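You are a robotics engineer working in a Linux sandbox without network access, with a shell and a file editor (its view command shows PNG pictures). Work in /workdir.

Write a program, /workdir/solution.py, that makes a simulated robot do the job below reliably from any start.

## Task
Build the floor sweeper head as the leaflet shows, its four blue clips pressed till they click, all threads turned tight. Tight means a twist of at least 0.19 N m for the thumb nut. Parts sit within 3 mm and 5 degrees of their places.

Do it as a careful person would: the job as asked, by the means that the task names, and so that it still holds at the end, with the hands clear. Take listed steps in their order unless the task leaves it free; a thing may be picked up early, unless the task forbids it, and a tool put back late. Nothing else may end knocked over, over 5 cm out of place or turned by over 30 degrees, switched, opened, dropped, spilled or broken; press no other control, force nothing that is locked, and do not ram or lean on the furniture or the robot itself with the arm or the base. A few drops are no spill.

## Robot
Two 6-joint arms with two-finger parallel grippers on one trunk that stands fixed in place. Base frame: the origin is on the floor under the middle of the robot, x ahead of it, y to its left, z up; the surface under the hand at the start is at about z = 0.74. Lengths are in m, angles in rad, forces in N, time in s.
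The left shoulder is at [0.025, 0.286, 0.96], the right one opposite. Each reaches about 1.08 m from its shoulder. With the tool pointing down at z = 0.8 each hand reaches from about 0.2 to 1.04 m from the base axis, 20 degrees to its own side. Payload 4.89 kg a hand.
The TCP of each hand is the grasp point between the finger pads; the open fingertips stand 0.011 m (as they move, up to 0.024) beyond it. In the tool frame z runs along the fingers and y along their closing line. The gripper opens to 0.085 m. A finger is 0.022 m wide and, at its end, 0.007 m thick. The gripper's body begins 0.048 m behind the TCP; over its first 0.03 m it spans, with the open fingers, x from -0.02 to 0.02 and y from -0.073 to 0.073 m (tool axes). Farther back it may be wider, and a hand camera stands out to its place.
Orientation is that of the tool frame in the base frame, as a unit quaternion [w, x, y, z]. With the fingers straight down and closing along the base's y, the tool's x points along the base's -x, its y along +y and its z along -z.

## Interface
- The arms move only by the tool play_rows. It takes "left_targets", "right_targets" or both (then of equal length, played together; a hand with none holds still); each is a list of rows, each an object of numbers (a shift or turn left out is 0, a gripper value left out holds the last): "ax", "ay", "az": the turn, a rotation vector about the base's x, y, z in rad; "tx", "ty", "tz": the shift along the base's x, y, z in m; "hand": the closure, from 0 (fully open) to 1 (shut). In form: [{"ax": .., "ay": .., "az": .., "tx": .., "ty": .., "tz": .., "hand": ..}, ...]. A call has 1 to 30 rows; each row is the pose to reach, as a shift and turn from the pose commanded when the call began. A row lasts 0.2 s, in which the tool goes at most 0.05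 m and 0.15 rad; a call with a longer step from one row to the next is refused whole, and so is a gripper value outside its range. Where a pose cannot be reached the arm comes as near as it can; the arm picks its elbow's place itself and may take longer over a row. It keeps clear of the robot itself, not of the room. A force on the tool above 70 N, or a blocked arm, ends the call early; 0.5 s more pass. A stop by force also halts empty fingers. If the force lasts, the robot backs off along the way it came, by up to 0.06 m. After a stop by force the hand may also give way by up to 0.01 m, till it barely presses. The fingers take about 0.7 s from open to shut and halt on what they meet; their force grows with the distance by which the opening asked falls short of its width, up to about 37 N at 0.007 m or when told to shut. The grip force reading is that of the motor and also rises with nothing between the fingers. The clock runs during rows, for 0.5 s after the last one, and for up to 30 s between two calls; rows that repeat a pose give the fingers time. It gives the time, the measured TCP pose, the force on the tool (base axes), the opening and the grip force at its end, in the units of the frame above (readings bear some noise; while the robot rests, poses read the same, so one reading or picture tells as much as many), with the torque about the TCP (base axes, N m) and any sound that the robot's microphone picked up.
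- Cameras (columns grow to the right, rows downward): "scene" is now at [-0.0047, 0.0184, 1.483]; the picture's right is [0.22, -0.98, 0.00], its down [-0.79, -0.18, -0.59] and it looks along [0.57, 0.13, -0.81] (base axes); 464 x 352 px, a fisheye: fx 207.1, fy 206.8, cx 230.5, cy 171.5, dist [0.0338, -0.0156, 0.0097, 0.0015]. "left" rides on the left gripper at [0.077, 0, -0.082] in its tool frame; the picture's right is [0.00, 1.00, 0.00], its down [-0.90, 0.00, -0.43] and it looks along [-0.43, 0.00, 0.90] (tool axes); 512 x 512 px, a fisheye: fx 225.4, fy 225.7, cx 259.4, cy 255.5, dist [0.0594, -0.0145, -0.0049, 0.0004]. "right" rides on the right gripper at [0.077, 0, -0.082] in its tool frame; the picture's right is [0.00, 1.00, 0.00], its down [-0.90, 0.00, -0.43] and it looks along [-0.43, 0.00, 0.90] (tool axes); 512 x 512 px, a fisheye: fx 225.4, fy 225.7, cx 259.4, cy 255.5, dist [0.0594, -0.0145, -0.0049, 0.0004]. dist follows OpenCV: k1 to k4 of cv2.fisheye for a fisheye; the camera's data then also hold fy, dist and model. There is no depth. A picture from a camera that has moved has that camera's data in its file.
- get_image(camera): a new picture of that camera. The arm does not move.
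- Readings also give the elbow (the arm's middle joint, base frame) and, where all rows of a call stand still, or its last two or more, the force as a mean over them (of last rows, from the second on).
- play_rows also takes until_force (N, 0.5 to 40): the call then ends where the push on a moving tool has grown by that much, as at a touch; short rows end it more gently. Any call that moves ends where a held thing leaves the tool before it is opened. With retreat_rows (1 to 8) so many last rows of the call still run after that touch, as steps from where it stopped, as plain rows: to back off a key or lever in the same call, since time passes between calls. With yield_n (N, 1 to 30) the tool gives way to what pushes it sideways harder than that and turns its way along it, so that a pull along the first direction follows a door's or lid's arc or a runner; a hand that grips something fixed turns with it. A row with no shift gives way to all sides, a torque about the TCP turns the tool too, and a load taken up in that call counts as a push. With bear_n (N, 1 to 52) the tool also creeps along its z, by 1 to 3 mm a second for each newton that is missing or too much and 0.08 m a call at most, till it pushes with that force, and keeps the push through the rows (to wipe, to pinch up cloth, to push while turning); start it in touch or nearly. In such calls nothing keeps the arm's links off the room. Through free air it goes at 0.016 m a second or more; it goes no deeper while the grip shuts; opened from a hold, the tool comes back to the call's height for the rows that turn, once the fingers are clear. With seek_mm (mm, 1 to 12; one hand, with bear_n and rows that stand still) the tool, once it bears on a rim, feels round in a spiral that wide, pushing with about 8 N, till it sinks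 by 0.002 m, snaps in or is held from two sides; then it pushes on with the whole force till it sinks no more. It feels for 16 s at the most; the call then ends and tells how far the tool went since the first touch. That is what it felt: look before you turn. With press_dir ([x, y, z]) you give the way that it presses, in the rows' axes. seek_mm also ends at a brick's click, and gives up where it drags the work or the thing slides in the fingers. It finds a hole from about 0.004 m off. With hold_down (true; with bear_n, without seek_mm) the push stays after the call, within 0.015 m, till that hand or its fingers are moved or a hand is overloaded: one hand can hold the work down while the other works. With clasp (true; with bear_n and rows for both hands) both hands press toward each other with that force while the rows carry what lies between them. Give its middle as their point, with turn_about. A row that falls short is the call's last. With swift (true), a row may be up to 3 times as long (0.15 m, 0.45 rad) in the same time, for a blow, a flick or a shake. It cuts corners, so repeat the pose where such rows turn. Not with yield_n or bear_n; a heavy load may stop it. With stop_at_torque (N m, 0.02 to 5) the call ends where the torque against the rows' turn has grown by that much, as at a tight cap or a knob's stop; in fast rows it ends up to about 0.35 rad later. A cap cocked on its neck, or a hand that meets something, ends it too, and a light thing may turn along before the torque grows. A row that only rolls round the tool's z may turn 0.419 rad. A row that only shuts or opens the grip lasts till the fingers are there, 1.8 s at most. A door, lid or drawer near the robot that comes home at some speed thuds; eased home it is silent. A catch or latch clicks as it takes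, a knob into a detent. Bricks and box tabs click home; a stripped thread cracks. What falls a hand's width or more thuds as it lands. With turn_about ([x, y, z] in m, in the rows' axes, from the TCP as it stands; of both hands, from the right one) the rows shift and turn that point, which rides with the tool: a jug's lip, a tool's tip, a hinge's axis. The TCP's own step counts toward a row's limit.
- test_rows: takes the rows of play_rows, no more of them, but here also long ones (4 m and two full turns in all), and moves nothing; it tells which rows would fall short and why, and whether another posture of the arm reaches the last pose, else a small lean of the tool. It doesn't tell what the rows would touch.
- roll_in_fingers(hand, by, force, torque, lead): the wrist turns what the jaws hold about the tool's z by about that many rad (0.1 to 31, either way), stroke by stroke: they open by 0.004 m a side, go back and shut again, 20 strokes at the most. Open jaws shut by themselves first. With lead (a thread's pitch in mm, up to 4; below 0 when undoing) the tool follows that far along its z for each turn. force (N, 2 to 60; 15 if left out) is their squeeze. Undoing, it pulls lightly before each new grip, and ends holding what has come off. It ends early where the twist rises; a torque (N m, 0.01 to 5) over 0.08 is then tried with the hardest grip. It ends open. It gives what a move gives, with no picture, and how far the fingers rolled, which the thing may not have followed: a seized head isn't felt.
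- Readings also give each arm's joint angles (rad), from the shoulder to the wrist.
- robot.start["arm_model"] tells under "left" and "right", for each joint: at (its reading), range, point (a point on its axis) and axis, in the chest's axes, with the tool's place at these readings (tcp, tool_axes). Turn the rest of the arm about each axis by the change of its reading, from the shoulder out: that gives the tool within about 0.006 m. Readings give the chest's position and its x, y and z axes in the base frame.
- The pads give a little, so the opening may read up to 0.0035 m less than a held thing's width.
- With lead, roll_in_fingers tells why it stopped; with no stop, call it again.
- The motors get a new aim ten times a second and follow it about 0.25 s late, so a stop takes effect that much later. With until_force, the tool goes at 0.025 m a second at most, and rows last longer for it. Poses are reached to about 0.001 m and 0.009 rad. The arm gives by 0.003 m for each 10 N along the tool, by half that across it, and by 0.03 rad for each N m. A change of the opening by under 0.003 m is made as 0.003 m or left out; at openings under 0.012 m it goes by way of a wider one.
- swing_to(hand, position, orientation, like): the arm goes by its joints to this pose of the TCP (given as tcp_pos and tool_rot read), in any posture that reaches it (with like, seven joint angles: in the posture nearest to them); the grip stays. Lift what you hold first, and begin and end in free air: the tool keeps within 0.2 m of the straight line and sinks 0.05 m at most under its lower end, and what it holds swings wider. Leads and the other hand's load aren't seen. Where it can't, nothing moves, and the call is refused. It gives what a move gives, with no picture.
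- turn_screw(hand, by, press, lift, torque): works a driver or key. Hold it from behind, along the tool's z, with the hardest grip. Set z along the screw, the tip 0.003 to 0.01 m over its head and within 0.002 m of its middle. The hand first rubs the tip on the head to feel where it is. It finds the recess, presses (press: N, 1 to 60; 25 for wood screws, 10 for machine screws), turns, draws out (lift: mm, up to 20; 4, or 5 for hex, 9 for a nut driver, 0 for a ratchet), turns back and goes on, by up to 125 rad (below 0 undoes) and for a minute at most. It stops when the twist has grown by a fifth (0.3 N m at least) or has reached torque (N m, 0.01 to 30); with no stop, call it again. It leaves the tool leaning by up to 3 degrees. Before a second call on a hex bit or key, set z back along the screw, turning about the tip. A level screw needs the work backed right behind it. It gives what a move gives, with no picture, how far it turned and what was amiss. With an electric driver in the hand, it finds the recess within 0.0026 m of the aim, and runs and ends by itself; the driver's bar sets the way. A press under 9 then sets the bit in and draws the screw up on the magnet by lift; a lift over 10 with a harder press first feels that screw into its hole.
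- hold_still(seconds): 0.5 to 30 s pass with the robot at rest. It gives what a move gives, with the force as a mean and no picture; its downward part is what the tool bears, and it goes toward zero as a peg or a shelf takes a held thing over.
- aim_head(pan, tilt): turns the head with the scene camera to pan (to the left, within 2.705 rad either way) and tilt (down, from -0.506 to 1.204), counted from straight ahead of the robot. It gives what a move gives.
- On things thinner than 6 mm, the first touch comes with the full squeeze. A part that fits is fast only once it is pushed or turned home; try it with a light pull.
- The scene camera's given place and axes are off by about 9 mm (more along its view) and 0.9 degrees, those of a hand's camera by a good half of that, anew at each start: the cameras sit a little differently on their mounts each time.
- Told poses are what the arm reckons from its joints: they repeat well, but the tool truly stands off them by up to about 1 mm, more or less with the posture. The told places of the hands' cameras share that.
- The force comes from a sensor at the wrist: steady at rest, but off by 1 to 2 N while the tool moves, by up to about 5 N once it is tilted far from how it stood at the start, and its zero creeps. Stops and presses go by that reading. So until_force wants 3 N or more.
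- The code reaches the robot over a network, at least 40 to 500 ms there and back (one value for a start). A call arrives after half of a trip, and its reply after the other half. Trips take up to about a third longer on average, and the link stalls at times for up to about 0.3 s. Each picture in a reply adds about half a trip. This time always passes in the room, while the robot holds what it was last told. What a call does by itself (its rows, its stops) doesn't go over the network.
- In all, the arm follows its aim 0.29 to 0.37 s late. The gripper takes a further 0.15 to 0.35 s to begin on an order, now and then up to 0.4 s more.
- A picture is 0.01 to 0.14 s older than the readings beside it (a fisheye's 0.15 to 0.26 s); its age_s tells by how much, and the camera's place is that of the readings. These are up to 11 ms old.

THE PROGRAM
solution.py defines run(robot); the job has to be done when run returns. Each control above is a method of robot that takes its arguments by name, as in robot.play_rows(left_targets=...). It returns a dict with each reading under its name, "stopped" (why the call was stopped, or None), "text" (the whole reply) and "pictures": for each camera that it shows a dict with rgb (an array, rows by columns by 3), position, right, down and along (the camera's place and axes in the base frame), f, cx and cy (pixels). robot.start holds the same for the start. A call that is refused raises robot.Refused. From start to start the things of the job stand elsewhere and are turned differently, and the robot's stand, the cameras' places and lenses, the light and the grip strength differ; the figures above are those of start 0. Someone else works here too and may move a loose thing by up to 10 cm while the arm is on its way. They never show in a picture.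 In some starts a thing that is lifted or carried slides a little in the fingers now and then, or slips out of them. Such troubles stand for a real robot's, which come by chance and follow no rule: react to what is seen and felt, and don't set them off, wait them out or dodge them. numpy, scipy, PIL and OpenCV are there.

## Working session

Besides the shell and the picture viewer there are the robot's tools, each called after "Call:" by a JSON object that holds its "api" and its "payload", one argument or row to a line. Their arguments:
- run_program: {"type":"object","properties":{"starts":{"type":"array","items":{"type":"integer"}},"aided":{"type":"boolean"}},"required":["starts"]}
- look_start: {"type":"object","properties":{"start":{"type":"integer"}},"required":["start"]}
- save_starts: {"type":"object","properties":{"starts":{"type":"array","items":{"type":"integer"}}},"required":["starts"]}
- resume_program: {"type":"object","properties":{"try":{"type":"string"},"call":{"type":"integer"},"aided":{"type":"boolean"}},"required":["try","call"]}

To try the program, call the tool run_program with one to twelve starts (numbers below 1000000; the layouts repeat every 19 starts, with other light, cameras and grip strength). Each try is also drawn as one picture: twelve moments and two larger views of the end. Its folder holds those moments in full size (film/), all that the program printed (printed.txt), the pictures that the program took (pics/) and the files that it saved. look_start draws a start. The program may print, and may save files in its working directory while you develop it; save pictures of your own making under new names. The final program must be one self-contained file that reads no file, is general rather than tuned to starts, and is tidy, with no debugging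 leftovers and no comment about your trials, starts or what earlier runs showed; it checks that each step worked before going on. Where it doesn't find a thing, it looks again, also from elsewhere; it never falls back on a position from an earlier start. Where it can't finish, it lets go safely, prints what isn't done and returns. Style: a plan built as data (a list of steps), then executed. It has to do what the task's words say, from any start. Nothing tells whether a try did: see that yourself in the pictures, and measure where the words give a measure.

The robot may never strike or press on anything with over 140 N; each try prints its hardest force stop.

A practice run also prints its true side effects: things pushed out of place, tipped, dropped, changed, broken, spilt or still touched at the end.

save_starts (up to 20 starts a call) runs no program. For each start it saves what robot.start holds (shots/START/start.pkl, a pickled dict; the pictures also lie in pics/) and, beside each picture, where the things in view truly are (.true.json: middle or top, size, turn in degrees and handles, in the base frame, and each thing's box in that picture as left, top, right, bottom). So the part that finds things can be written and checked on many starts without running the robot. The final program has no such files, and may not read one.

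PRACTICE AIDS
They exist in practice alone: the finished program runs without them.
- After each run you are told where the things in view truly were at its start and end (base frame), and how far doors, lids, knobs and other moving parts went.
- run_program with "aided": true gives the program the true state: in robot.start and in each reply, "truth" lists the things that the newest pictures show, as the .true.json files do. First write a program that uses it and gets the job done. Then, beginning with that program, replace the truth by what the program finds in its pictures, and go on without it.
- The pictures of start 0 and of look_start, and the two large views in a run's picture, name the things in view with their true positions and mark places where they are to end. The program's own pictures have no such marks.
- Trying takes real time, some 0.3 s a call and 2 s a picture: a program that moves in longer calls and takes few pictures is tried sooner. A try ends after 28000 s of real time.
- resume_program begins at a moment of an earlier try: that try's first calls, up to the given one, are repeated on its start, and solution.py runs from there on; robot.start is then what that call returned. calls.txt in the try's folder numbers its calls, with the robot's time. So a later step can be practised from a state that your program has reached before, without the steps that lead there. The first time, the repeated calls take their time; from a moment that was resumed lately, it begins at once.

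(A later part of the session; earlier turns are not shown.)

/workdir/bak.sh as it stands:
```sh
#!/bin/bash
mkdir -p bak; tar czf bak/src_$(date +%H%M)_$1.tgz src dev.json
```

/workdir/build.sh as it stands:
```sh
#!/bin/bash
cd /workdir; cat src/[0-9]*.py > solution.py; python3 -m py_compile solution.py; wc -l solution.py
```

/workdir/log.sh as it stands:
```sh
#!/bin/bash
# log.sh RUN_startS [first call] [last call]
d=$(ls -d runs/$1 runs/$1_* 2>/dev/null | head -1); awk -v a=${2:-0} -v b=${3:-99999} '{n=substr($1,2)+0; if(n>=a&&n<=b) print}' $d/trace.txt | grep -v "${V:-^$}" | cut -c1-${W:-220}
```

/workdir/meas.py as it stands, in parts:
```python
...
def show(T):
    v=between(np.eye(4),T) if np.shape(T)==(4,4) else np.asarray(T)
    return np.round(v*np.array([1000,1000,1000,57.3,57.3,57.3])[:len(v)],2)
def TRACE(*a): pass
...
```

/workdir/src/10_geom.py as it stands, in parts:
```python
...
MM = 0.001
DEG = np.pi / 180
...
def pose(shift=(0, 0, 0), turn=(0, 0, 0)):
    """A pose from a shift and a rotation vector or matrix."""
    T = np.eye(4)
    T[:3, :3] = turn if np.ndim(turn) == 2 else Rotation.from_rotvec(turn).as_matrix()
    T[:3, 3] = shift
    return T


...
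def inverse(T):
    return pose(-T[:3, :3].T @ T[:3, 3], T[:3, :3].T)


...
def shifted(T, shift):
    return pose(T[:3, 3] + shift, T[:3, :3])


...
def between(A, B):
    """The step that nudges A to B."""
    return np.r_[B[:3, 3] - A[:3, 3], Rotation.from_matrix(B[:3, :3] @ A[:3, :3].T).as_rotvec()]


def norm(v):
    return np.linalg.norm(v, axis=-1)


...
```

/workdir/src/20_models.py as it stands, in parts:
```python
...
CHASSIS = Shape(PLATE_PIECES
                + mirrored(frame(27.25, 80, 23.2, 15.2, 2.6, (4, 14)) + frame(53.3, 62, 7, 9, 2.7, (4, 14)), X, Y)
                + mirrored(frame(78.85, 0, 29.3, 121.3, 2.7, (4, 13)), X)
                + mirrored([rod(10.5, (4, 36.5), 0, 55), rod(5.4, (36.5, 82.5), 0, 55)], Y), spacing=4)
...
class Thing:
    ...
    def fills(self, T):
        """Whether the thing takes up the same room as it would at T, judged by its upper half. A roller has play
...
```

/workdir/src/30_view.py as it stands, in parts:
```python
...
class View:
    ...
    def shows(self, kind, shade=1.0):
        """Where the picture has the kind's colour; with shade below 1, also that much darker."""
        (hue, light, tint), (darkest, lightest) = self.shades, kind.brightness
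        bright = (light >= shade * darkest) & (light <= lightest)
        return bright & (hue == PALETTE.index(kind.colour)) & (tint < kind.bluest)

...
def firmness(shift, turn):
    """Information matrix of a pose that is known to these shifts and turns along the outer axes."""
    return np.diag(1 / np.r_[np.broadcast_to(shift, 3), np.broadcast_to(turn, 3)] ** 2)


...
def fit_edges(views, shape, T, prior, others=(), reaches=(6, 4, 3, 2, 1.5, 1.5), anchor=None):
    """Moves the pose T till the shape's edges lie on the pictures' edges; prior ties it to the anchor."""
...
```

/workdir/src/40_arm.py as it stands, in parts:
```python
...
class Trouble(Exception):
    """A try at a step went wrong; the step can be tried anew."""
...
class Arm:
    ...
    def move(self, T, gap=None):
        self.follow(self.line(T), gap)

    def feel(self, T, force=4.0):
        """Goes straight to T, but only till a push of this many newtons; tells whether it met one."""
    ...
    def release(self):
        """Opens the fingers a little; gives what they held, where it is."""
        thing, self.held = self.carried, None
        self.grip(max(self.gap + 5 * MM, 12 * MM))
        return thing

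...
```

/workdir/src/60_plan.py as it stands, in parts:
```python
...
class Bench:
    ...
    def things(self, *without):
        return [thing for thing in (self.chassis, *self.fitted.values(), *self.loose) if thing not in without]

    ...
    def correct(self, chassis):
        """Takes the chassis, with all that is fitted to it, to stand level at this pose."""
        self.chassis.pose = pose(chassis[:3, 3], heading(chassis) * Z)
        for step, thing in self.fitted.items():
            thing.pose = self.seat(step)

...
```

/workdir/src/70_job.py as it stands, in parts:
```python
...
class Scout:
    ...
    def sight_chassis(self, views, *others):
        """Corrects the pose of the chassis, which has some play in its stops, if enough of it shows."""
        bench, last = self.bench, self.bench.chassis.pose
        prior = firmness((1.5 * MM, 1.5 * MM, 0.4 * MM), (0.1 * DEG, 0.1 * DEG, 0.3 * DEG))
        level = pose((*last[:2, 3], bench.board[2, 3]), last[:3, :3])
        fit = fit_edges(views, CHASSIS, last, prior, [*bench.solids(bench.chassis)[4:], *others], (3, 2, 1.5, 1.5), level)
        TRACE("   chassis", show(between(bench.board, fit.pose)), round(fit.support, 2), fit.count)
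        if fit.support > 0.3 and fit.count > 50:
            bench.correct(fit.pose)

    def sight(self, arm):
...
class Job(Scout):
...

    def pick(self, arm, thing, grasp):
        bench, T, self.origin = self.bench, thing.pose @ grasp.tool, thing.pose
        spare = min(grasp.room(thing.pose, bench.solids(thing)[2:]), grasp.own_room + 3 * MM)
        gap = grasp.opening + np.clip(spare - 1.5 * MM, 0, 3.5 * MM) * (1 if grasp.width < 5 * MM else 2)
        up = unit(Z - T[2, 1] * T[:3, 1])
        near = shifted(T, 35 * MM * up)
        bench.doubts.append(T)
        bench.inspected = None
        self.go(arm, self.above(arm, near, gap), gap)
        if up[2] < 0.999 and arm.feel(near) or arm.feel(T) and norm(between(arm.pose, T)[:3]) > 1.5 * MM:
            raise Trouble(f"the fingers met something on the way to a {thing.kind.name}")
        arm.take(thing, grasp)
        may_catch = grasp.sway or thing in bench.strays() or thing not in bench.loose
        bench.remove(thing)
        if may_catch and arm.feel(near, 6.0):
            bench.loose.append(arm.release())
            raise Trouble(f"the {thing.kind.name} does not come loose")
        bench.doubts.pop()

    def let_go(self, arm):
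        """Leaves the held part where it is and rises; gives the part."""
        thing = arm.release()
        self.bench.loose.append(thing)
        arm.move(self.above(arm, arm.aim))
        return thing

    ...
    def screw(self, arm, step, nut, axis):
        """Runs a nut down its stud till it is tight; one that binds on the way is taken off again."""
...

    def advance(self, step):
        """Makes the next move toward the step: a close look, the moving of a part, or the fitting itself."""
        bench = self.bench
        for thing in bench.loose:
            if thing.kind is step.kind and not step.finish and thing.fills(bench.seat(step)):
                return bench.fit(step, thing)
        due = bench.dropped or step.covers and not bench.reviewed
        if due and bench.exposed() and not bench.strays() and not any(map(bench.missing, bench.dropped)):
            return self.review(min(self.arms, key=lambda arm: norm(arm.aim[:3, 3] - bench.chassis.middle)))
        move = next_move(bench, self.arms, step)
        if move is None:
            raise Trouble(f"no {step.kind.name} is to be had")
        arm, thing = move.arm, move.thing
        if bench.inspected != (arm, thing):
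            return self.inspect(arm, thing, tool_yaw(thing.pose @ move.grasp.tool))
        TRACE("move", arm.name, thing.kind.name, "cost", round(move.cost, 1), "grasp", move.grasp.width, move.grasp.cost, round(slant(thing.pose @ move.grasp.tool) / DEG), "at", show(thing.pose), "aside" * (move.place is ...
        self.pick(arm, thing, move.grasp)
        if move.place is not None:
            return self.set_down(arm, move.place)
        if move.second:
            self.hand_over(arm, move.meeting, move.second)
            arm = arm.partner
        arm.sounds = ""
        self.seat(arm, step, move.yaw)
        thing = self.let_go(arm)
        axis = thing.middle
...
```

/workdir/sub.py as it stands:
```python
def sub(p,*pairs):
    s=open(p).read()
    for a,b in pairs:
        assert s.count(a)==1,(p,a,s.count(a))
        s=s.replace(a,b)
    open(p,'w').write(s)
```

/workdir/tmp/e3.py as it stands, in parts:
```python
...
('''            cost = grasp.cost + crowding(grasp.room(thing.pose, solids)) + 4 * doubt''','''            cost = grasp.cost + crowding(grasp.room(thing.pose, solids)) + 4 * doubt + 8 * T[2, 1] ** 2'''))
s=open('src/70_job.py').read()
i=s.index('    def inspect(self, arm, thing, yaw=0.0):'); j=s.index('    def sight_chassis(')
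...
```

```bash
cd /workdir && W=170 ./log.sh 013_start41 340 470 | grep -v "tight \|colour" | cut -c1-150 | head -70; echo; grep -h "chassis -\?[0-9]\|== step 1[5-7] .* move 1," runs/014_start38/trace.txt | tail -22 | cut -c1-100
```

```text
[342] measure hood 0.5 -0.1 -0.5 0.1 -0.1 0.2 0.74 208
[342] == step 15 pole bracket move 1, t 660.9, cpu 154
[346] inspect pole bracket moved 0.2 -0.3 -0.0 tilt 0 (0.89, 0.65, [(211, 0.65, 2), (-19, 0.14, -2)])
[346] == step 15 pole bracket move 2, t 668.3, cpu 156
[346] move left pole bracket cost 0.7 grasp 0.026000000000000002 0.0 0 at 595.3 193.1 749.3 0.0 -0.0 2.1  
[351] sight 0.1 0.2 -1.8 0.1 -1.1 0.0 0.58 164
[351]    chassis 0.3 1.4 0.0 -0.0 -0.0 -0.1 0.0 0
[353] sight -0.0 0.2 0.4 0.1 -0.1 0.1 0.55 161
[353]    chassis 0.3 1.4 0.0 -0.0 -0.0 -0.1 0.0 0
[355]    height 0.3 0.1 0.5 -0.3 0.0 -0.2 [-1.1, 0.6, 0.3]
[359] measure pole bracket -0.0 0.0 -0.3 -0.1 0.1 -0.3 0.71 183
[359] == step 16 thumb nut move 1, t 689.6, cpu 157
[364] inspect thumb nut moved 0.2 -0.4 -0.0 tilt 0 (1.16, 0.79, [(115, 0.79, 2), (81, 0.53, -2)])
[364] == step 16 thumb nut move 2, t 700.9, cpu 159
[364] move right thumb nut cost -2.2 grasp 0.0256 0.0 0 at 705.7 -314.4 750.8 -0.0 -0.0 58.2  
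[369] sight 0.1 0.1 -2.4 0.0 0.8 -0.0 0.37 84
[369]       TRUTH off 0.4 1.0 -2.5 tilt 1 mine 0
[369]    chassis -1.0 0.7 -0.1 -0.0 -0.0 -0.1 0.46 60
[371] sight 0.0 0.1 0.2 0.0 0.0 -0.0 0.39 87
[371]       TRUTH off 1.1 0.6 -3.0 tilt 1 mine 0
[371]    chassis -0.8 1.0 -0.1 -0.0 -0.0 -0.0 0.49 30
[373]    height 0.5 0.1 15.5 0.1 -0.2 -0.2 [-0.4, 1.0, 1.0]
[374]    height 0.5 0.2 15.2 0.1 -0.2 -0.2 [-2.1, -0.1, 10.4]
[375]    reply: stopped in row 2 (right hand): it sank and bears again, or is held from two sides; the commanded pose is now the measured one {'the ri
[375]    height -1.7 -2.0 8.0 0.4 -0.3 -0.3 [0.2, 1.0, 0.5]
[379] measure thumb nut -0.4 -0.6 -0.0 0.1 -0.8 0.1 0.78 103
[379] == step 17 thumb nut move 1, t 729.2, cpu 161
[383] inspect thumb nut moved 0.0 0.2 0.8 tilt 0 (1.16, 0.79, [(119, 0.79, 2), (88, 0.54, -2)])
[383] == step 17 thumb nut move 2, t 736.5, cpu 162
[383] move right thumb nut cost -2.3 grasp 0.0256 0.1 0 at 686.8 -406.1 751.2 -0.0 -0.0 15.0  
[388] sight -0.0 0.1 -0.3 -0.0 0.0 -0.0 0.52 77
[388]    chassis -1.0 0.3 -0.0 0.0 -0.0 -0.0 0.5 30
[390] sight -0.0 0.0 -0.5 -0.0 0.0 -0.0 0.48 77
[390]    chassis 0.3 1.4 0.0 -0.0 -0.0 -0.1 0.0 0
[392]    height -0.2 -0.2 12.3 0.0 -0.1 -0.1 [-0.8, -0.2, 0.5]
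[393]    height -0.3 -0.4 11.8 -0.1 -0.1 -0.1 [-3.4, -2.1, 12.2]
[394]    reply: None {'the right tool went since the first touch': [-0.0004, -0.0017, -0.0007]}
[394]    height -1.4 -2.8 6.2 -0.5 -0.1 -0.7 [-1.1, 8.6, 6.6]
[398] measure thumb nut -0.9 -2.3 -0.3 1.3 -0.6 -0.0 0.75 102
[402] inspect thumb nut moved -1.3 -2.6 0.7 tilt 0 (0.67, 0.74, [(110, 0.74, 2), (77, 0.5, -2)])
[402] !!! thumb nut at x 0, y -55 mm on the chassis: the thumb nut does not sit in its place.
[402] == step 17 thumb nut move 4, t 784.2, cpu 164
[402] move right thumb nut cost -2.0 grasp 0.0256 0.1 0 at 580.0 -61.1 826.7 -0.0 -0.0 89.9  
[407] !!! thumb nut at x 0, y -55 mm on the chassis: the thumb nut does not come loose.
[443] measure hood -1.2 -1.9 0.2 0.1 0.2 0.4 0.67 413
[443] measure pole bracket -1.5 -1.7 0.6 0.2 -0.1 0.1 0.66 383
[443] found [('nut', '580.7 -60.6 832.9', 0)]
[443] == step 17 thumb nut move 6, t 843.5, cpu 187
[448] inspect thumb nut moved -0.1 0.4 0.6 tilt 0 (0.62, 0.7, [(102, 0.7, 2), (67, 0.46, -2)])
[448] == step 17 thumb nut move 7, t 875.5, cpu 190
[448] move left thumb nut cost -1.7 grasp 0.0256 0.1 0 at 580.5 -60.2 826.2 0.0 0.0 -157.5  
[454] sight -0.0 0.4 -0.8 0.0 0.0 -0.0 0.42 101
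[454]    chassis -0.7 0.6 -0.0 -0.0 -0.0 -0.0 0.27 30
[456] sight 0.0 0.4 0.6 0.0 0.0 -0.0 0.4 92
[456]    chassis 0.3 1.4 0.0 -0.0 -0.0 -0.1 0.0 0
[458]    height 0.1 -1.2 12.5 -0.1 0.1 0.4 [-1.5, 0.3, 1.0]
[459]    height -0.1 -1.1 12.2 -0.4 0.2 0.3 [-3.2, -0.7, 11.5]
[460]    reply: stopped in row 2 (left hand): it sank and bears again, or is held from two sides; the commanded pose is now the measured one {'the lef
[460]    height 0.0 -0.8 6.6 -0.1 -0.5 0.4 [-1.0, 0.9, 0.9]
[464] measure thumb nut 0.5 -1.0 -0.1 0.3 -0.6 0.1 0.72 101
[465] !!! The sweeper head is built.
[465] end, cpu 191 peak MB 553

[448]    chassis -0.2 1.3 0.1 -0.0 -0.0 0.1 0.54 598
[458]    chassis -0.4 1.4 0.2 0.0 0.0 0.1 0.54 1608
[468]    chassis -0.4 1.2 -0.2 0.0 -0.0 0.1 0.55 747
[470]    chassis -0.5 1.2 -0.2 0.0 -0.0 0.1 0.47 410
[479]    chassis -0.1 1.2 -0.0 0.0 0.1 0.0 0.55 1169
[489]    chassis -0.8 0.3 -0.3 -0.0 -0.0 0.1 0.49 492
[491]    chassis -1.0 0.6 -0.6 0.0 -0.0 0.1 0.4 364
[499]    chassis -0.8 0.5 -0.0 -0.0 0.0 0.0 0.42 846
[583]    chassis -0.8 0.5 -0.0 -0.0 0.0 0.0 0.0 0
[591]    chassis -0.9 1.4 0.1 -0.0 -0.0 0.1 0.6 95
[591] == step 15 pole bracket move 1, t 1224.0, cpu 301
[601]    chassis -0.9 1.4 0.1 -0.0 0.0 0.1 0.0 0
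[603]    chassis -0.9 1.4 0.1 -0.0 0.0 0.1 0.0 0
[611]    chassis -1.3 1.4 -0.1 -0.0 -0.0 0.2 0.54 114
[611] == step 16 thumb nut move 1, t 1261.4, cpu 306
[621]    chassis -1.4 0.3 -0.0 0.0 -0.0 0.1 0.28 60
[623]    chassis -0.8 1.3 0.0 -0.0 0.0 0.2 0.35 30
[631]    chassis -1.2 1.5 -0.0 0.0 0.0 0.2 0.33 60
[631] == step 17 thumb nut move 1, t 1302.0, cpu 309
[655]    chassis -1.2 0.2 -0.0 0.0 0.0 0.2 0.47 30
[657]    chassis -1.2 1.5 -0.0 -0.0 0.0 0.2 0.0 0
[666]    chassis -1.2 1.5 -0.0 -0.0 0.0 0.2 0.0 0
```

```bash
cd /workdir && python3 - <<'EOF'
from sub import sub
sub('src/70_job.py',
('''        """Corrects the pose of the chassis, which has some play in its stops, if enough of it shows."""
        bench, last = self.bench, self.bench.chassis.pose
        prior = firmness((1.5 * MM, 1.5 * MM, 0.4 * MM), (0.1 * DEG, 0.1 * DEG, 0.3 * DEG))
        level = pose((*last[:2, 3], bench.board[2, 3]), last[:3, :3])
        fit = fit_edges(views, CHASSIS, last, prior, [*bench.solids(bench.chassis)[4:], *others], (3, 2, 1.5, 1.5), level)
        TRACE("   chassis", show(between(bench.board, fit.pose)), round(fit.support, 2), fit.count)
        if fit.support > 0.3 and fit.count > 50:
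            bench.correct(fit.pose)
''','''        """Corrects the pose of the chassis, which has some play in its stops, by its cover and by what shows of it."""
        bench = self.bench
        prior = firmness((1.5 * MM, 1.5 * MM, 0.4 * MM), (0.1 * DEG, 0.1 * DEG, 0.3 * DEG))
        for landmark in [thing for step, thing in bench.fitted.items() if step.covers] + [bench.chassis]:
            level = shifted(landmark.pose, Z * (bench.board[2, 3] - bench.chassis.pose[2, 3]))
            solids = [thing.solid for thing in bench.things(landmark)] + list(others)
            fit = fit_edges(views, landmark.kind.shape, landmark.pose, prior, solids, (3, 2, 1.5, 1.5), level)
            TRACE("   chassis" + " by hood" * (landmark is not bench.chassis), show(between(bench.board, fit.pose)), round(fit.support, 2), fit.count)
            if fit.support > 0.3 and fit.count > 50:
                bench.correct(fit.pose @ inverse(landmark.pose) @ bench.chassis.pose)
'''),
('''    def pick(self, arm, thing, grasp):
''','''    def pick(self, arm, thing, grasp):
        """Takes hold of the thing; if it may be caught on something, tells whether a light pull frees it."""
'''),
('''        if may_catch and arm.feel(near, 6.0):
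            bench.loose.append(arm.release())
            raise Trouble(f"the {thing.kind.name} does not come loose")
        bench.doubts.pop()
''','''        if may_catch and arm.feel(near, 6.0):
            return False
        bench.doubts.pop()
        return True
'''),
('''        self.pick(arm, thing, move.grasp)
''','''        if not self.pick(arm, thing, move.grasp):
            return self.finish_fast(arm, step, thing)
'''),
('''    def advance(self, step):''','''    def finish_fast(self, arm, step, thing):
        """Deals with a gripped part that does not come loose: a clip or nut that is on its seat stays there."""
        fast, seat = self.let_go(arm), self.bench.seat(step)
        fast.pose = thing.pose
        if not step.finish or fast.kind is not step.kind or norm(between(seat, fast.pose)[:2]) > 4 * MM:
            raise Trouble(f"the {fast.kind.name} does not come loose")
        if step.finish == "screw":
            self.screw(arm, step, fast, fast.middle)
        elif not fast.fills(seat):
            raise Trouble(f"the {fast.kind.name} is stuck askew")
        self.bench.fit(step, fast)

    def advance(self, step):'''))
EOF
echo '{"patch": "/workdir/tmp/drop.py", "noscrew": false, "odds": {"bearing block": 0.2, "dust box": 0.5, "hood": 0.8, "pole bracket": 0.7, "thumb nut": 0.5}}' > dev.json; ./build.sh; ./bak.sh recov2; sed -n '/def screw/,/def finish_fast/p' src/70_job.py
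```

```text
2114 solution.py
    def screw(self, arm, step, nut, axis):
        """Runs a nut down its stud till it is tight; one that binds on the way is taken off again."""
        bench, width, yaw, turned = self.bench, 25.6 * MM, tool_yaw(arm.aim), 0.0

        def reach_for(base):
            T = upright_tool((*axis[:2], base + 3 * MM + tip_reach(width)), yaw)
            self.go(arm, self.above(arm, T), width + 10 * MM)
            if arm.feel(T):
                raise Trouble("the fingers met something on the way to the nut")

        for _ in range(3):
            reach_for(nut.pose[2, 3])
            stopped, limit = "", turned + 2 * np.pi * (nut.pose[2, 3] - bench.seat(step)[2, 3] + 2 * MM) / MM
            while not stopped and turned < limit:
                more, stopped = arm.roll(min(25.0, limit - turned + 0.2), TIGHT)
                turned += more
                TRACE("rolled", round(turned, 1), stopped, show(arm.pose))
            arm.move(self.above(arm, arm.aim))
            nut.pose = shifted(nut.pose, Z * max(-turned / (2 * np.pi) * MM, bench.seat(step)[2, 3] - nut.pose[2, 3]))
            views = self.views_of(arm, nut.middle, yaw)
            self.sight_chassis(views)
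            nut.pose = self.measure(views, nut, (0.5 * MM, 0.5 * MM, 4 * MM)).pose
            if "torque asked for" in stopped:
                if nut.fills(bench.seat(step)):
                    return
                break
        reach_for(nut.pose[2, 3])
        arm.roll(-min(31.0, turned + 3), 2 * TIGHT)
        nut.pose = bench.seat(step, height=step.proud * MM)
        raise Trouble("the nut did not run down tight")

    def finish_fast(self, arm, step, thing):
```

Call:
{"api": "run_program", "payload": {
  "starts": [64,65,66,68,70,71],
  "aided": true
}}

```text
start 64: the program ran to its end; ended at 2196 s after 763 calls; force stops 0; side effects: none; picture: runs/016_start64/film.png
truly, at the start (base frame, m): bearing block middle [0.541, 0.459, 0.763], turned 93.0 degrees; bearing block middle [0.566, 0.287, 0.763], turned 18.0 degrees; bearing block middle [0.502, 0.515, 0.763], turned 11.0 degrees; bearing block middle [0.509, 0.396, 0.763], turned -170.0 degrees; brush roller middle [0.506, -0.091, 0.77], turned -90.0 degrees; roller comb middle [0.641, -0.091, 0.765], turned -90.0 degrees; dust box middle [0.746, 0.184, 0.764], turned -90.0 degrees; brush roller middle [0.576, -0.091, 0.77], turned -90.0 degrees; roller comb middle [0.711, -0.042, 0.765], turned -177.0 degrees; dust box middle [0.746, 0.029, 0.764], turned -90.0 degrees; sweeper hood middle [0.7, 0.539, 0.779], turned -19.0 degrees; pole bracket middle [0.686, 0.319, 0.774], turned 0.0 degrees; bearing clip middle [0.531, -0.269, 0.758], turned 178.0 degrees; bearing clip middle [0.635, -0.173, 0.758], turned -121.0 degrees; bearing clip middle [0.472, -0.24, 0.758], turned 150.0 degrees; bearing clip middle [0.791, -0.2, 0.758], turned -80.0 degrees
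truly, at the end (base frame, m): sweeper hood middle [0.58, 0.145, 0.783], turned -90.0 degrees; pole bracket middle [0.581, 0.145, 0.835], turned -90.0 degrees; thumb nut middle [0.58, 0.2, 0.827], turned 107.0 degrees; thumb nut middle [0.58, 0.09, 0.827], turned 79.0 degrees; motor boot middle [0.445, -0.59, 0.76], turned -90.0 degrees; tank seal middle [0.525, -0.57, 0.746], turned -90.0 degrees; motor middle [0.455, -0.675, 0.782], turned -90.0 degrees; clean tank middle [0.64, -0.565, 0.799], turned -90.0 degrees; tank seal middle [0.525, -0.65, 0.746], turned -90.0 degrees; strainer middle [0.59, -0.65, 0.753], turned -90.0 degrees; impeller middle [0.455, -0.755, 0.748], turned -90.0 degrees; filler cap middle [0.665, -0.65, 0.754], turned -90.0 degrees
[76] bearing block at x 27.25, y -80 mm on the chassis: dropped on purpose.
[126] bearing block at x -27.25, y 80 mm on the chassis: dropped on purpose.
[371] dust box at x 78.85, y 0 mm on the chassis: the right hand fell short of its aim (stopped in row 5 (right hand): the held thing left the tool; the commanded pose is now the measured one).
[410] dust box at x -78.85, y 0 mm on the chassis: dropped on purpose.
[453] hood at x 0, y 0 mm on the chassis: dropped on purpose.
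[471] hood at x 0, y 0 mm on the chassis: dropped on purpose.
[481] hood at x 0, y 0 mm on the chassis: a dust box is no longer where it was.
[536] pole bracket at x 0, y 0 mm on the chassis: no pole bracket is to be had.
[578] pole bracket at x 0, y 0 mm on the chassis: dropped on purpose.
[593] pole bracket at x 0, y 0 mm on the chassis: dropped on purpose.
[641] thumb nut at x 0, y 55 mm on the chassis: dropped on purpose.
[657] thumb nut at x 0, y 55 mm on the chassis: dropped on purpose.
[703] thumb nut at x 0, y -55 mm on the chassis: dropped on purpose.
[763] The sweeper head is built.

start 65: the program ran to its end; ended at 2151 s after 827 calls; force stops 0; side effects: none; picture: runs/016_start65/film.png
truly, at the start (base frame, m): bearing block middle [0.781, 0.35, 0.763], turned 74.0 degrees; bearing block middle [0.632, 0.304, 0.763], turned 4.0 degrees; bearing block middle [0.566, 0.329, 0.763], turned -176.0 degrees; bearing block middle [0.506, 0.253, 0.763], turned -101.0 degrees; brush roller middle [0.506, -0.141, 0.77], turned -90.0 degrees; roller comb middle [0.612, -0.148, 0.765], turned 87.0 degrees; dust box middle [0.746, 0.134, 0.764], turned -90.0 degrees; brush roller middle [0.576, -0.141, 0.77], turned -90.0 degrees; roller comb middle [0.559, -0.242, 0.765], turned 179.0 degrees; dust box middle [0.746, -0.021, 0.764], turned -90.0 degrees; sweeper hood middle [0.696, 0.508, 0.779], turned -83.0 degrees; pole bracket middle [0.498, 0.446, 0.774], turned -35.0 degrees; bearing clip middle [0.592, -0.317, 0.758], turned 67.0 degrees; bearing clip middle [0.735, -0.25, 0.758], turned 117.0 degrees; bearing clip middle [0.711, -0.155, 0.758], turned -98.0 degrees; bearing clip middle [0.649, -0.24, 0.758], turned -172.0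 degrees
truly, at the end (base frame, m): sweeper hood middle [0.581, 0.094, 0.783], turned 90.0 degrees; pole bracket middle [0.58, 0.094, 0.835], turned 90.0 degrees; thumb nut middle [0.58, 0.04, 0.827], turned 111.0 degrees; thumb nut middle [0.581, 0.15, 0.827], turned 84.0 degrees; motor boot middle [0.445, -0.64, 0.76], turned -90.0 degrees; tank seal middle [0.525, -0.62, 0.746], turned -90.0 degrees; motor middle [0.455, -0.725, 0.782], turned -90.0 degrees; clean tank middle [0.64, -0.615, 0.799], turned -90.0 degrees; tank seal middle [0.525, -0.7, 0.746], turned -90.0 degrees; strainer middle [0.59, -0.7, 0.753], turned -90.0 degrees; impeller middle [0.455, -0.805, 0.748], turned -90.0 degrees; filler cap middle [0.665, -0.7, 0.754], turned -90.0 degrees
[57] bearing block at x 27.25, y 80 mm on the chassis: dropped on purpose.
[70] bearing block at x 27.25, y 80 mm on the chassis: dropped on purpose.
[106] bearing block at x 27.25, y -80 mm on the chassis: dropped on purpose.
[174] bearing block at x -27.25, y -80 mm on the chassis: dropped on purpose.
[433] dust box at x -78.85, y 0 mm on the chassis: dropped on purpose.
[455] dust box at x -78.85, y 0 mm on the chassis: the right hand met something on the way to the dust box.
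[516] dust box at x -78.85, y 0 mm on the chassis: the right hand met something on the way to the dust box.
[570] hood at x 0, y 0 mm on the chassis: dropped on purpose.
[583] hood at x 0, y 0 mm on the chassis: the fingers did not close on the hood as they should.
[629] hood at x 0, y 0 mm on the chassis: dropped on purpose.
[665] pole bracket at x 0, y 0 mm on the chassis: dropped on purpose.
[680] pole bracket at x 0, y 0 mm on the chassis: dropped on purpose.
[719] thumb nut at x 0, y 55 mm on the chassis: dropped on purpose.
[765] thumb nut at x 0, y -55 mm on the chassis: dropped on purpose.
[827] The sweeper head is built.

start 66: the program ran to its end; ended at 2352 s after 802 calls; force stops 0; side effects: none; picture: runs/016_start66/film.png
truly, at the start (base frame, m): bearing block middle [0.717, 0.176, 0.763], turned 155.0 degrees; bearing block middle [0.525, 0.34, 0.763], turned -117.0 degrees; bearing block middle [0.475, 0.518, 0.763], turned 137.0 degrees; bearing block middle [0.559, 0.297, 0.763], turned 59.0 degrees; brush roller middle [0.506, -0.141, 0.77], turned -90.0 degrees; roller comb middle [0.641, -0.141, 0.765], turned -90.0 degrees; dust box middle [0.518, 0.237, 0.764], turned 178.0 degrees; brush roller middle [0.576, -0.141, 0.77], turned -90.0 degrees; roller comb middle [0.659, -0.086, 0.765], turned 83.0 degrees; dust box middle [0.719, 0.083, 0.764], turned 99.0 degrees; sweeper hood middle [0.657, 0.499, 0.779], turned -108.0 degrees; pole bracket middle [0.686, 0.269, 0.774], turned 0.0 degrees; bearing clip middle [0.678, -0.227, 0.758], turned 159.0 degrees; bearing clip middle [0.624, -0.363, 0.748], turned -150.0 degrees; bearing clip middle [0.455, -0.353, 0.748], turned -133.0 degrees; bearing clip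 middle [0.515, -0.335, 0.758], turned 9.0 degrees
truly, at the end (base frame, m): sweeper hood middle [0.581, 0.093, 0.783], turned 90.0 degrees; pole bracket middle [0.581, 0.093, 0.835], turned -90.0 degrees; thumb nut middle [0.581, 0.039, 0.827], turned -158.0 degrees; thumb nut middle [0.58, 0.149, 0.827], turned -178.0 degrees; motor boot middle [0.445, -0.64, 0.76], turned -90.0 degrees; tank seal middle [0.525, -0.62, 0.746], turned -90.0 degrees; motor middle [0.455, -0.725, 0.782], turned -90.0 degrees; clean tank middle [0.64, -0.615, 0.799], turned -90.0 degrees; tank seal middle [0.525, -0.7, 0.746], turned -90.0 degrees; strainer middle [0.59, -0.7, 0.753], turned -90.0 degrees; impeller middle [0.455, -0.805, 0.748], turned -90.0 degrees
[115] bearing block at x -27.25, y -80 mm on the chassis: dropped on purpose.
[367] dust box at x 78.85, y 0 mm on the chassis: dropped on purpose.
[419] dust box at x -78.85, y 0 mm on the chassis: dropped on purpose.
[442] dust box at x -78.85, y 0 mm on the chassis: the left hand met something on the way to the dust box.
[502] dust box at x -78.85, y 0 mm on the chassis: the left hand met something on the way to the dust box.
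[530] dust box at x -78.85, y 0 mm on the chassis: dropped on purpose.
[581] hood at x 0, y 0 mm on the chassis: dropped on purpose.
[601] hood at x 0, y 0 mm on the chassis: dropped on purpose.
[640] pole bracket at x 0, y 0 mm on the chassis: dropped on purpose.
[656] pole bracket at x 0, y 0 mm on the chassis: dropped on purpose.
[705] thumb nut at x 0, y 55 mm on the chassis: dropped on purpose.
[721] thumb nut at x 0, y 55 mm on the chassis: dropped on purpose.
[765] thumb nut at x 0, y -55 mm on the chassis: dropped on purpose.
[802] The sweeper head is built.

start 68: the program ran to its end; ended at 1409 s after 648 calls; force stops 0; side effects: none; picture: runs/016_start68/film.png
truly, at the start (base frame, m): bearing block middle [0.49, 0.474, 0.763], turned 71.0 degrees; bearing block middle [0.542, 0.443, 0.763], turned 80.0 degrees; bearing block middle [0.49, 0.396, 0.763], turned -93.0 degrees; bearing block middle [0.66, 0.193, 0.763], turned 152.0 degrees; brush roller middle [0.506, -0.191, 0.77], turned -90.0 degrees; roller comb middle [0.574, -0.402, 0.753], turned -43.0 degrees; dust box middle [0.478, 0.228, 0.764], turned 168.0 degrees; brush roller middle [0.576, -0.191, 0.77], turned -90.0 degrees; roller comb middle [0.617, -0.204, 0.765], turned 82.0 degrees; dust box middle [0.746, -0.071, 0.764], turned -90.0 degrees; sweeper hood middle [0.721, 0.447, 0.777], turned 89.0 degrees; pole bracket middle [0.476, 0.279, 0.774], turned 173.0 degrees; bearing clip middle [0.477, -0.301, 0.758], turned 78.0 degrees; bearing clip middle [0.619, -0.309, 0.758], turned -98.0 degrees; bearing clip middle [0.491, -0.362, 0.758], turned -27.0 degrees; bearing clip middle [0.783, -0.204, 0.758], turned 71.0 degrees
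truly, at the end (base frame, m): bearing block middle [0.608, -0.027, 0.77], turned -85.0 degrees; bearing block middle [0.554, -0.031, 0.77], turned -86.0 degrees; brush roller middle [0.602, 0.054, 0.772], turned -85.0 degrees; roller comb middle [0.522, 0.047, 0.772], turned 94.0 degrees; dust box middle [0.501, 0.403, 0.764], turned 90.0 degrees; brush roller middle [0.549, 0.049, 0.772], turned -86.0 degrees; roller comb middle [0.628, 0.055, 0.772], turned 95.0 degrees; dust box middle [0.653, 0.057, 0.771], turned -85.0 degrees; sweeper hood middle [0.721, 0.447, 0.777], turned 89.0 degrees; pole bracket middle [0.476, 0.279, 0.774], turned 173.0 degrees; bearing clip middle [0.608, -0.027, 0.785], turned 96.0 degrees; bearing clip middle [0.542, 0.129, 0.785], turned -86.0 degrees; bearing clip middle [0.596, 0.132, 0.785], turned 94.0 degrees; bearing clip middle [0.554, -0.031, 0.785], turned 95.0 degrees; thumb nut middle [0.783, -0.278, 0.757], turned -87.0 degrees; thumb nut middle [0.716, -0.162, 0.757], turned 65.0 degrees
[100] bearing block at x -27.25, y 80 mm on the chassis: dropped on purpose.
[371] dust box at x 78.85, y 0 mm on the chassis: dropped on purpose.
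[422] dust box at x -78.85, y 0 mm on the chassis: dropped on purpose.
[441] dust box at x -78.85, y 0 mm on the chassis: dropped on purpose.
[467] dust box at x -78.85, y 0 mm on the chassis: the fingers did not close on the dust box as they should.
[497] dust box at x -78.85, y 0 mm on the chassis: the fingers did not close on the dust box as they should.
[555] dust box at x -78.85, y 0 mm on the chassis: the right hand met something on the way to the dust box.
[586] dust box at x -78.85, y 0 mm on the chassis: the dust box met something above its seat.
[639] dust box at x -78.85, y 0 mm on the chassis: the dust box met something above its seat.
[646] Giving up: the dust box at x -78.85, y 0 mm on the chassis could not be fitted.
[648] Not done: dust box at x -78.85, y 0 mm on the chassis.
[648] Not done: hood at x 0, y 0 mm on the chassis.
[648] Not done: pole bracket at x 0, y 0 mm on the chassis.
[648] Not done: thumb nut at x 0, y 55 mm on the chassis.
[648] Not done: thumb nut at x 0, y -55 mm on the chassis.

start 70: the program ran to its end; ended at 2404 s after 746 calls; force stops 0; side effects: none; picture: runs/016_start70/film.png
truly, at the start (base frame, m): bearing block middle [0.765, 0.284, 0.763], turned 11.0 degrees; bearing block middle [0.535, 0.396, 0.763], turned 85.0 degrees; bearing block middle [0.574, 0.251, 0.763], turned 12.0 degrees; bearing block middle [0.476, 0.235, 0.763], turned -160.0 degrees; brush roller middle [0.506, -0.141, 0.77], turned -90.0 degrees; roller comb middle [0.645, -0.097, 0.77], turned 100.0 degrees; dust box middle [0.746, 0.134, 0.764], turned -90.0 degrees; brush roller middle [0.576, -0.141, 0.77], turned -90.0 degrees; roller comb middle [0.735, -0.305, 0.754], turned -59.0 degrees; dust box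 middle [0.732, 0.009, 0.764], turned 121.0 degrees; sweeper hood middle [0.714, 0.472, 0.779], turned -162.0 degrees; pole bracket middle [0.686, 0.269, 0.774], turned 0.0 degrees; bearing clip middle [0.73, -0.225, 0.758], turned -35.0 degrees; bearing clip middle [0.492, -0.369, 0.748], turned -90.0 degrees; bearing clip middle [0.609, -0.368, 0.748], turned 14.0 degrees; bearing clip middle [0.795, -0.147, 0.758], turned -94.0 degrees
truly, at the end (base frame, m): sweeper hood middle [0.584, 0.094, 0.783], turned 89.0 degrees; pole bracket middle [0.584, 0.094, 0.835], turned 89.0 degrees; thumb nut middle [0.584, 0.149, 0.827], turned -92.0 degrees; thumb nut middle [0.584, 0.039, 0.827], turned -52.0 degrees; motor boot middle [0.445, -0.64, 0.76], turned -90.0 degrees; tank seal middle [0.525, -0.62, 0.746], turned -90.0 degrees; motor middle [0.455, -0.725, 0.782], turned -90.0 degrees; clean tank middle [0.64, -0.615, 0.799], turned -90.0 degrees; tank seal middle [0.525, -0.7, 0.746], turned -90.0 degrees; strainer middle [0.59, -0.7, 0.753], turned -90.0 degrees; impeller middle [0.455, -0.805, 0.748], turned -90.0 degrees
[326] dust box at x 78.85, y 0 mm on the chassis: dropped on purpose.
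[365] dust box at x -78.85, y 0 mm on the chassis: dropped on purpose.
[381] dust box at x -78.85, y 0 mm on the chassis: dropped on purpose.
[391] dust box at x -78.85, y 0 mm on the chassis: there is no free way for the right hand.
[436] The dust box at x -78.85, y 0 mm on the chassis seems to have left its seat.
[463] The roller comb at x 53.3, y 0 mm on the chassis seems to have left its seat.
[531] hood at x 0, y 0 mm on the chassis: dropped on purpose.
[550] hood at x 0, y 0 mm on the chassis: dropped on purpose.
[585] pole bracket at x 0, y 0 mm on the chassis: dropped on purpose.
[637] thumb nut at x 0, y 55 mm on the chassis: dropped on purpose.
[656] thumb nut at x 0, y 55 mm on the chassis: dropped on purpose.
[698] thumb nut at x 0, y -55 mm on the chassis: the fingers met something on the way to a thumb nut.
[709] thumb nut at x 0, y -55 mm on the chassis: dropped on purpose.
[746] The sweeper head is built.

start 71: the program ran to its end; ended at 1137 s after 522 calls; force stops 0; side effects: none; picture: runs/016_start71/film.png
truly, at the start (base frame, m): bearing block middle [0.634, 0.385, 0.763], turned 45.0 degrees; bearing block middle [0.636, 0.457, 0.763], turned 170.0 degrees; bearing block middle [0.641, 0.505, 0.763], turned 110.0 degrees; bearing block middle [0.647, 0.347, 0.763], turned 23.0 degrees; brush roller middle [0.606, -0.141, 0.77], turned -90.0 degrees; roller comb middle [0.854, -0.342, 0.754], turned 60.0 degrees; dust box middle [0.838, 0.19, 0.764], turned -75.0 degrees; brush roller middle [0.676, -0.141, 0.77], turned -90.0 degrees; roller comb middle [0.786, -0.141, 0.765], turned -90.0 degrees; dust box middle [0.846, -0.021, 0.764], turned -90.0 degrees; sweeper hood middle [0.814, 0.458, 0.779], turned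 22.0 degrees; pole bracket middle [0.786, 0.269, 0.774], turned 0.0 degrees; bearing clip middle [0.592, -0.32, 0.758], turned 22.0 degrees; bearing clip middle [0.718, -0.317, 0.758], turned 18.0 degrees; bearing clip middle [0.675, -0.302, 0.758], turned 57.0 degrees; bearing clip middle [0.883, -0.161, 0.758], turned -24.0 degrees
truly, at the end (base frame, m): bearing block middle [0.655, 0.174, 0.767], turned 90.0 degrees; bearing block middle [0.709, 0.015, 0.767], turned 90.0 degrees; bearing block middle [0.709, 0.174, 0.767], turned 90.0 degrees; bearing block middle [0.655, 0.014, 0.767], turned -90.0 degrees; brush roller middle [0.709, 0.094, 0.769], turned -90.0 degrees; roller comb middle [0.628, 0.094, 0.769], turned 90.0 degrees; dust box middle [0.842, 0.159, 0.764], turned -76.0 degrees; brush roller middle [0.655, 0.094, 0.769], turned -90.0 degrees; roller comb middle [0.734, 0.094, 0.769], turned -90.0 degrees; dust box middle [0.76, 0.094, 0.768], turned 90.0 degrees; sweeper hood middle [0.814, 0.458, 0.779], turned 22.0 degrees; pole bracket middle [0.786, 0.269, 0.774], turned 0.0 degrees; bearing clip middle [0.655, 0.014, 0.782], turned 90.0 degrees; bearing clip middle [0.709, 0.174, 0.782], turned 90.0 degrees; bearing clip middle [0.709, 0.015, 0.782], turned 90.0 degrees; bearing clip middle [0.655, 0.174, 0.782], turned 90.0 degrees
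[321] dust box at x 78.85, y 0 mm on the chassis: dropped on purpose.
[361] dust box at x -78.85, y 0 mm on the chassis: the fingers met something on the way to a dust box.
[369] dust box at x -78.85, y 0 mm on the chassis: the fingers met something on the way to a dust box.
[411] dust box at x -78.85, y 0 mm on the chassis: the fingers met something on the way to a dust box.
[419] dust box at x -78.85, y 0 mm on the chassis: the fingers met something on the way to a dust box.
[461] dust box at x -78.85, y 0 mm on the chassis: the fingers met something on the way to a dust box.
[469] dust box at x -78.85, y 0 mm on the chassis: the fingers met something on the way to a dust box.
[511] dust box at x -78.85, y 0 mm on the chassis: the fingers met something on the way to a dust box.
[519] dust box at x -78.85, y 0 mm on the chassis: the fingers met something on the way to a dust box.
[519] Giving up: the dust box at x -78.85, y 0 mm on the chassis could not be fitted.
[522] Not done: dust box at x -78.85, y 0 mm on the chassis.
[522] Not done: hood at x 0, y 0 mm on the chassis.
[522] Not done: pole bracket at x 0, y 0 mm on the chassis.
[522] Not done: thumb nut at x 0, y 55 mm on the chassis.
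[522] Not done: thumb nut at x 0, y -55 mm on the chassis.
```

```bash
cd /workdir && ls && wc -l src/*.py && cat dev.json && ls runs | tail -20
```

```text
__pycache__
bak
bak.sh
build.sh
col.py
dev.json
exp1.py
exp2.py
exp3.py
explib.py
inhand.py
keep.py
log.sh
m1.py
m2.py
m3.py
m4.py
meas.py
pics
prep.py
py
runs
shots
slides.py
solution.py
src
start0
sub.py
synth.py
t_find.py
t_kin.py
t_low.py
t_low2.py
t_nut.py
t_plan.py
t_rest.py
tmp
tools.py
trace.txt
v1.py
v2.py
v3.py
v4.py
v5.py
v6.py
v7.py
v8.py
v9.py
vw.py
   188 src/10_geom.py
   106 src/20_models.py
    82 src/25_gripper.py
   175 src/30_view.py
   171 src/40_arm.py
    82 src/50_chassis.py
   314 src/55_find.py
   358 src/60_plan.py
    34 src/65_steps.py
   452 src/70_job.py
    16 src/90_run.py
   136 src/95_dev.py
  2114 total
{"patch": "/workdir/tmp/drop.py", "noscrew": false, "odds": {"bearing block": 0.2, "dust box": 0.5, "hood": 0.8, "pole bracket": 0.7, "thumb nut": 0.5}}
014_start38
014_start41
014_start44
014_start48
014_start50
014_start51
014_start52
014_start53
015_start54
015_start55
015_start58
015_start59
015_start62
015_start63
016_start64
016_start65
016_start66
016_start68
016_start70
016_start71
```

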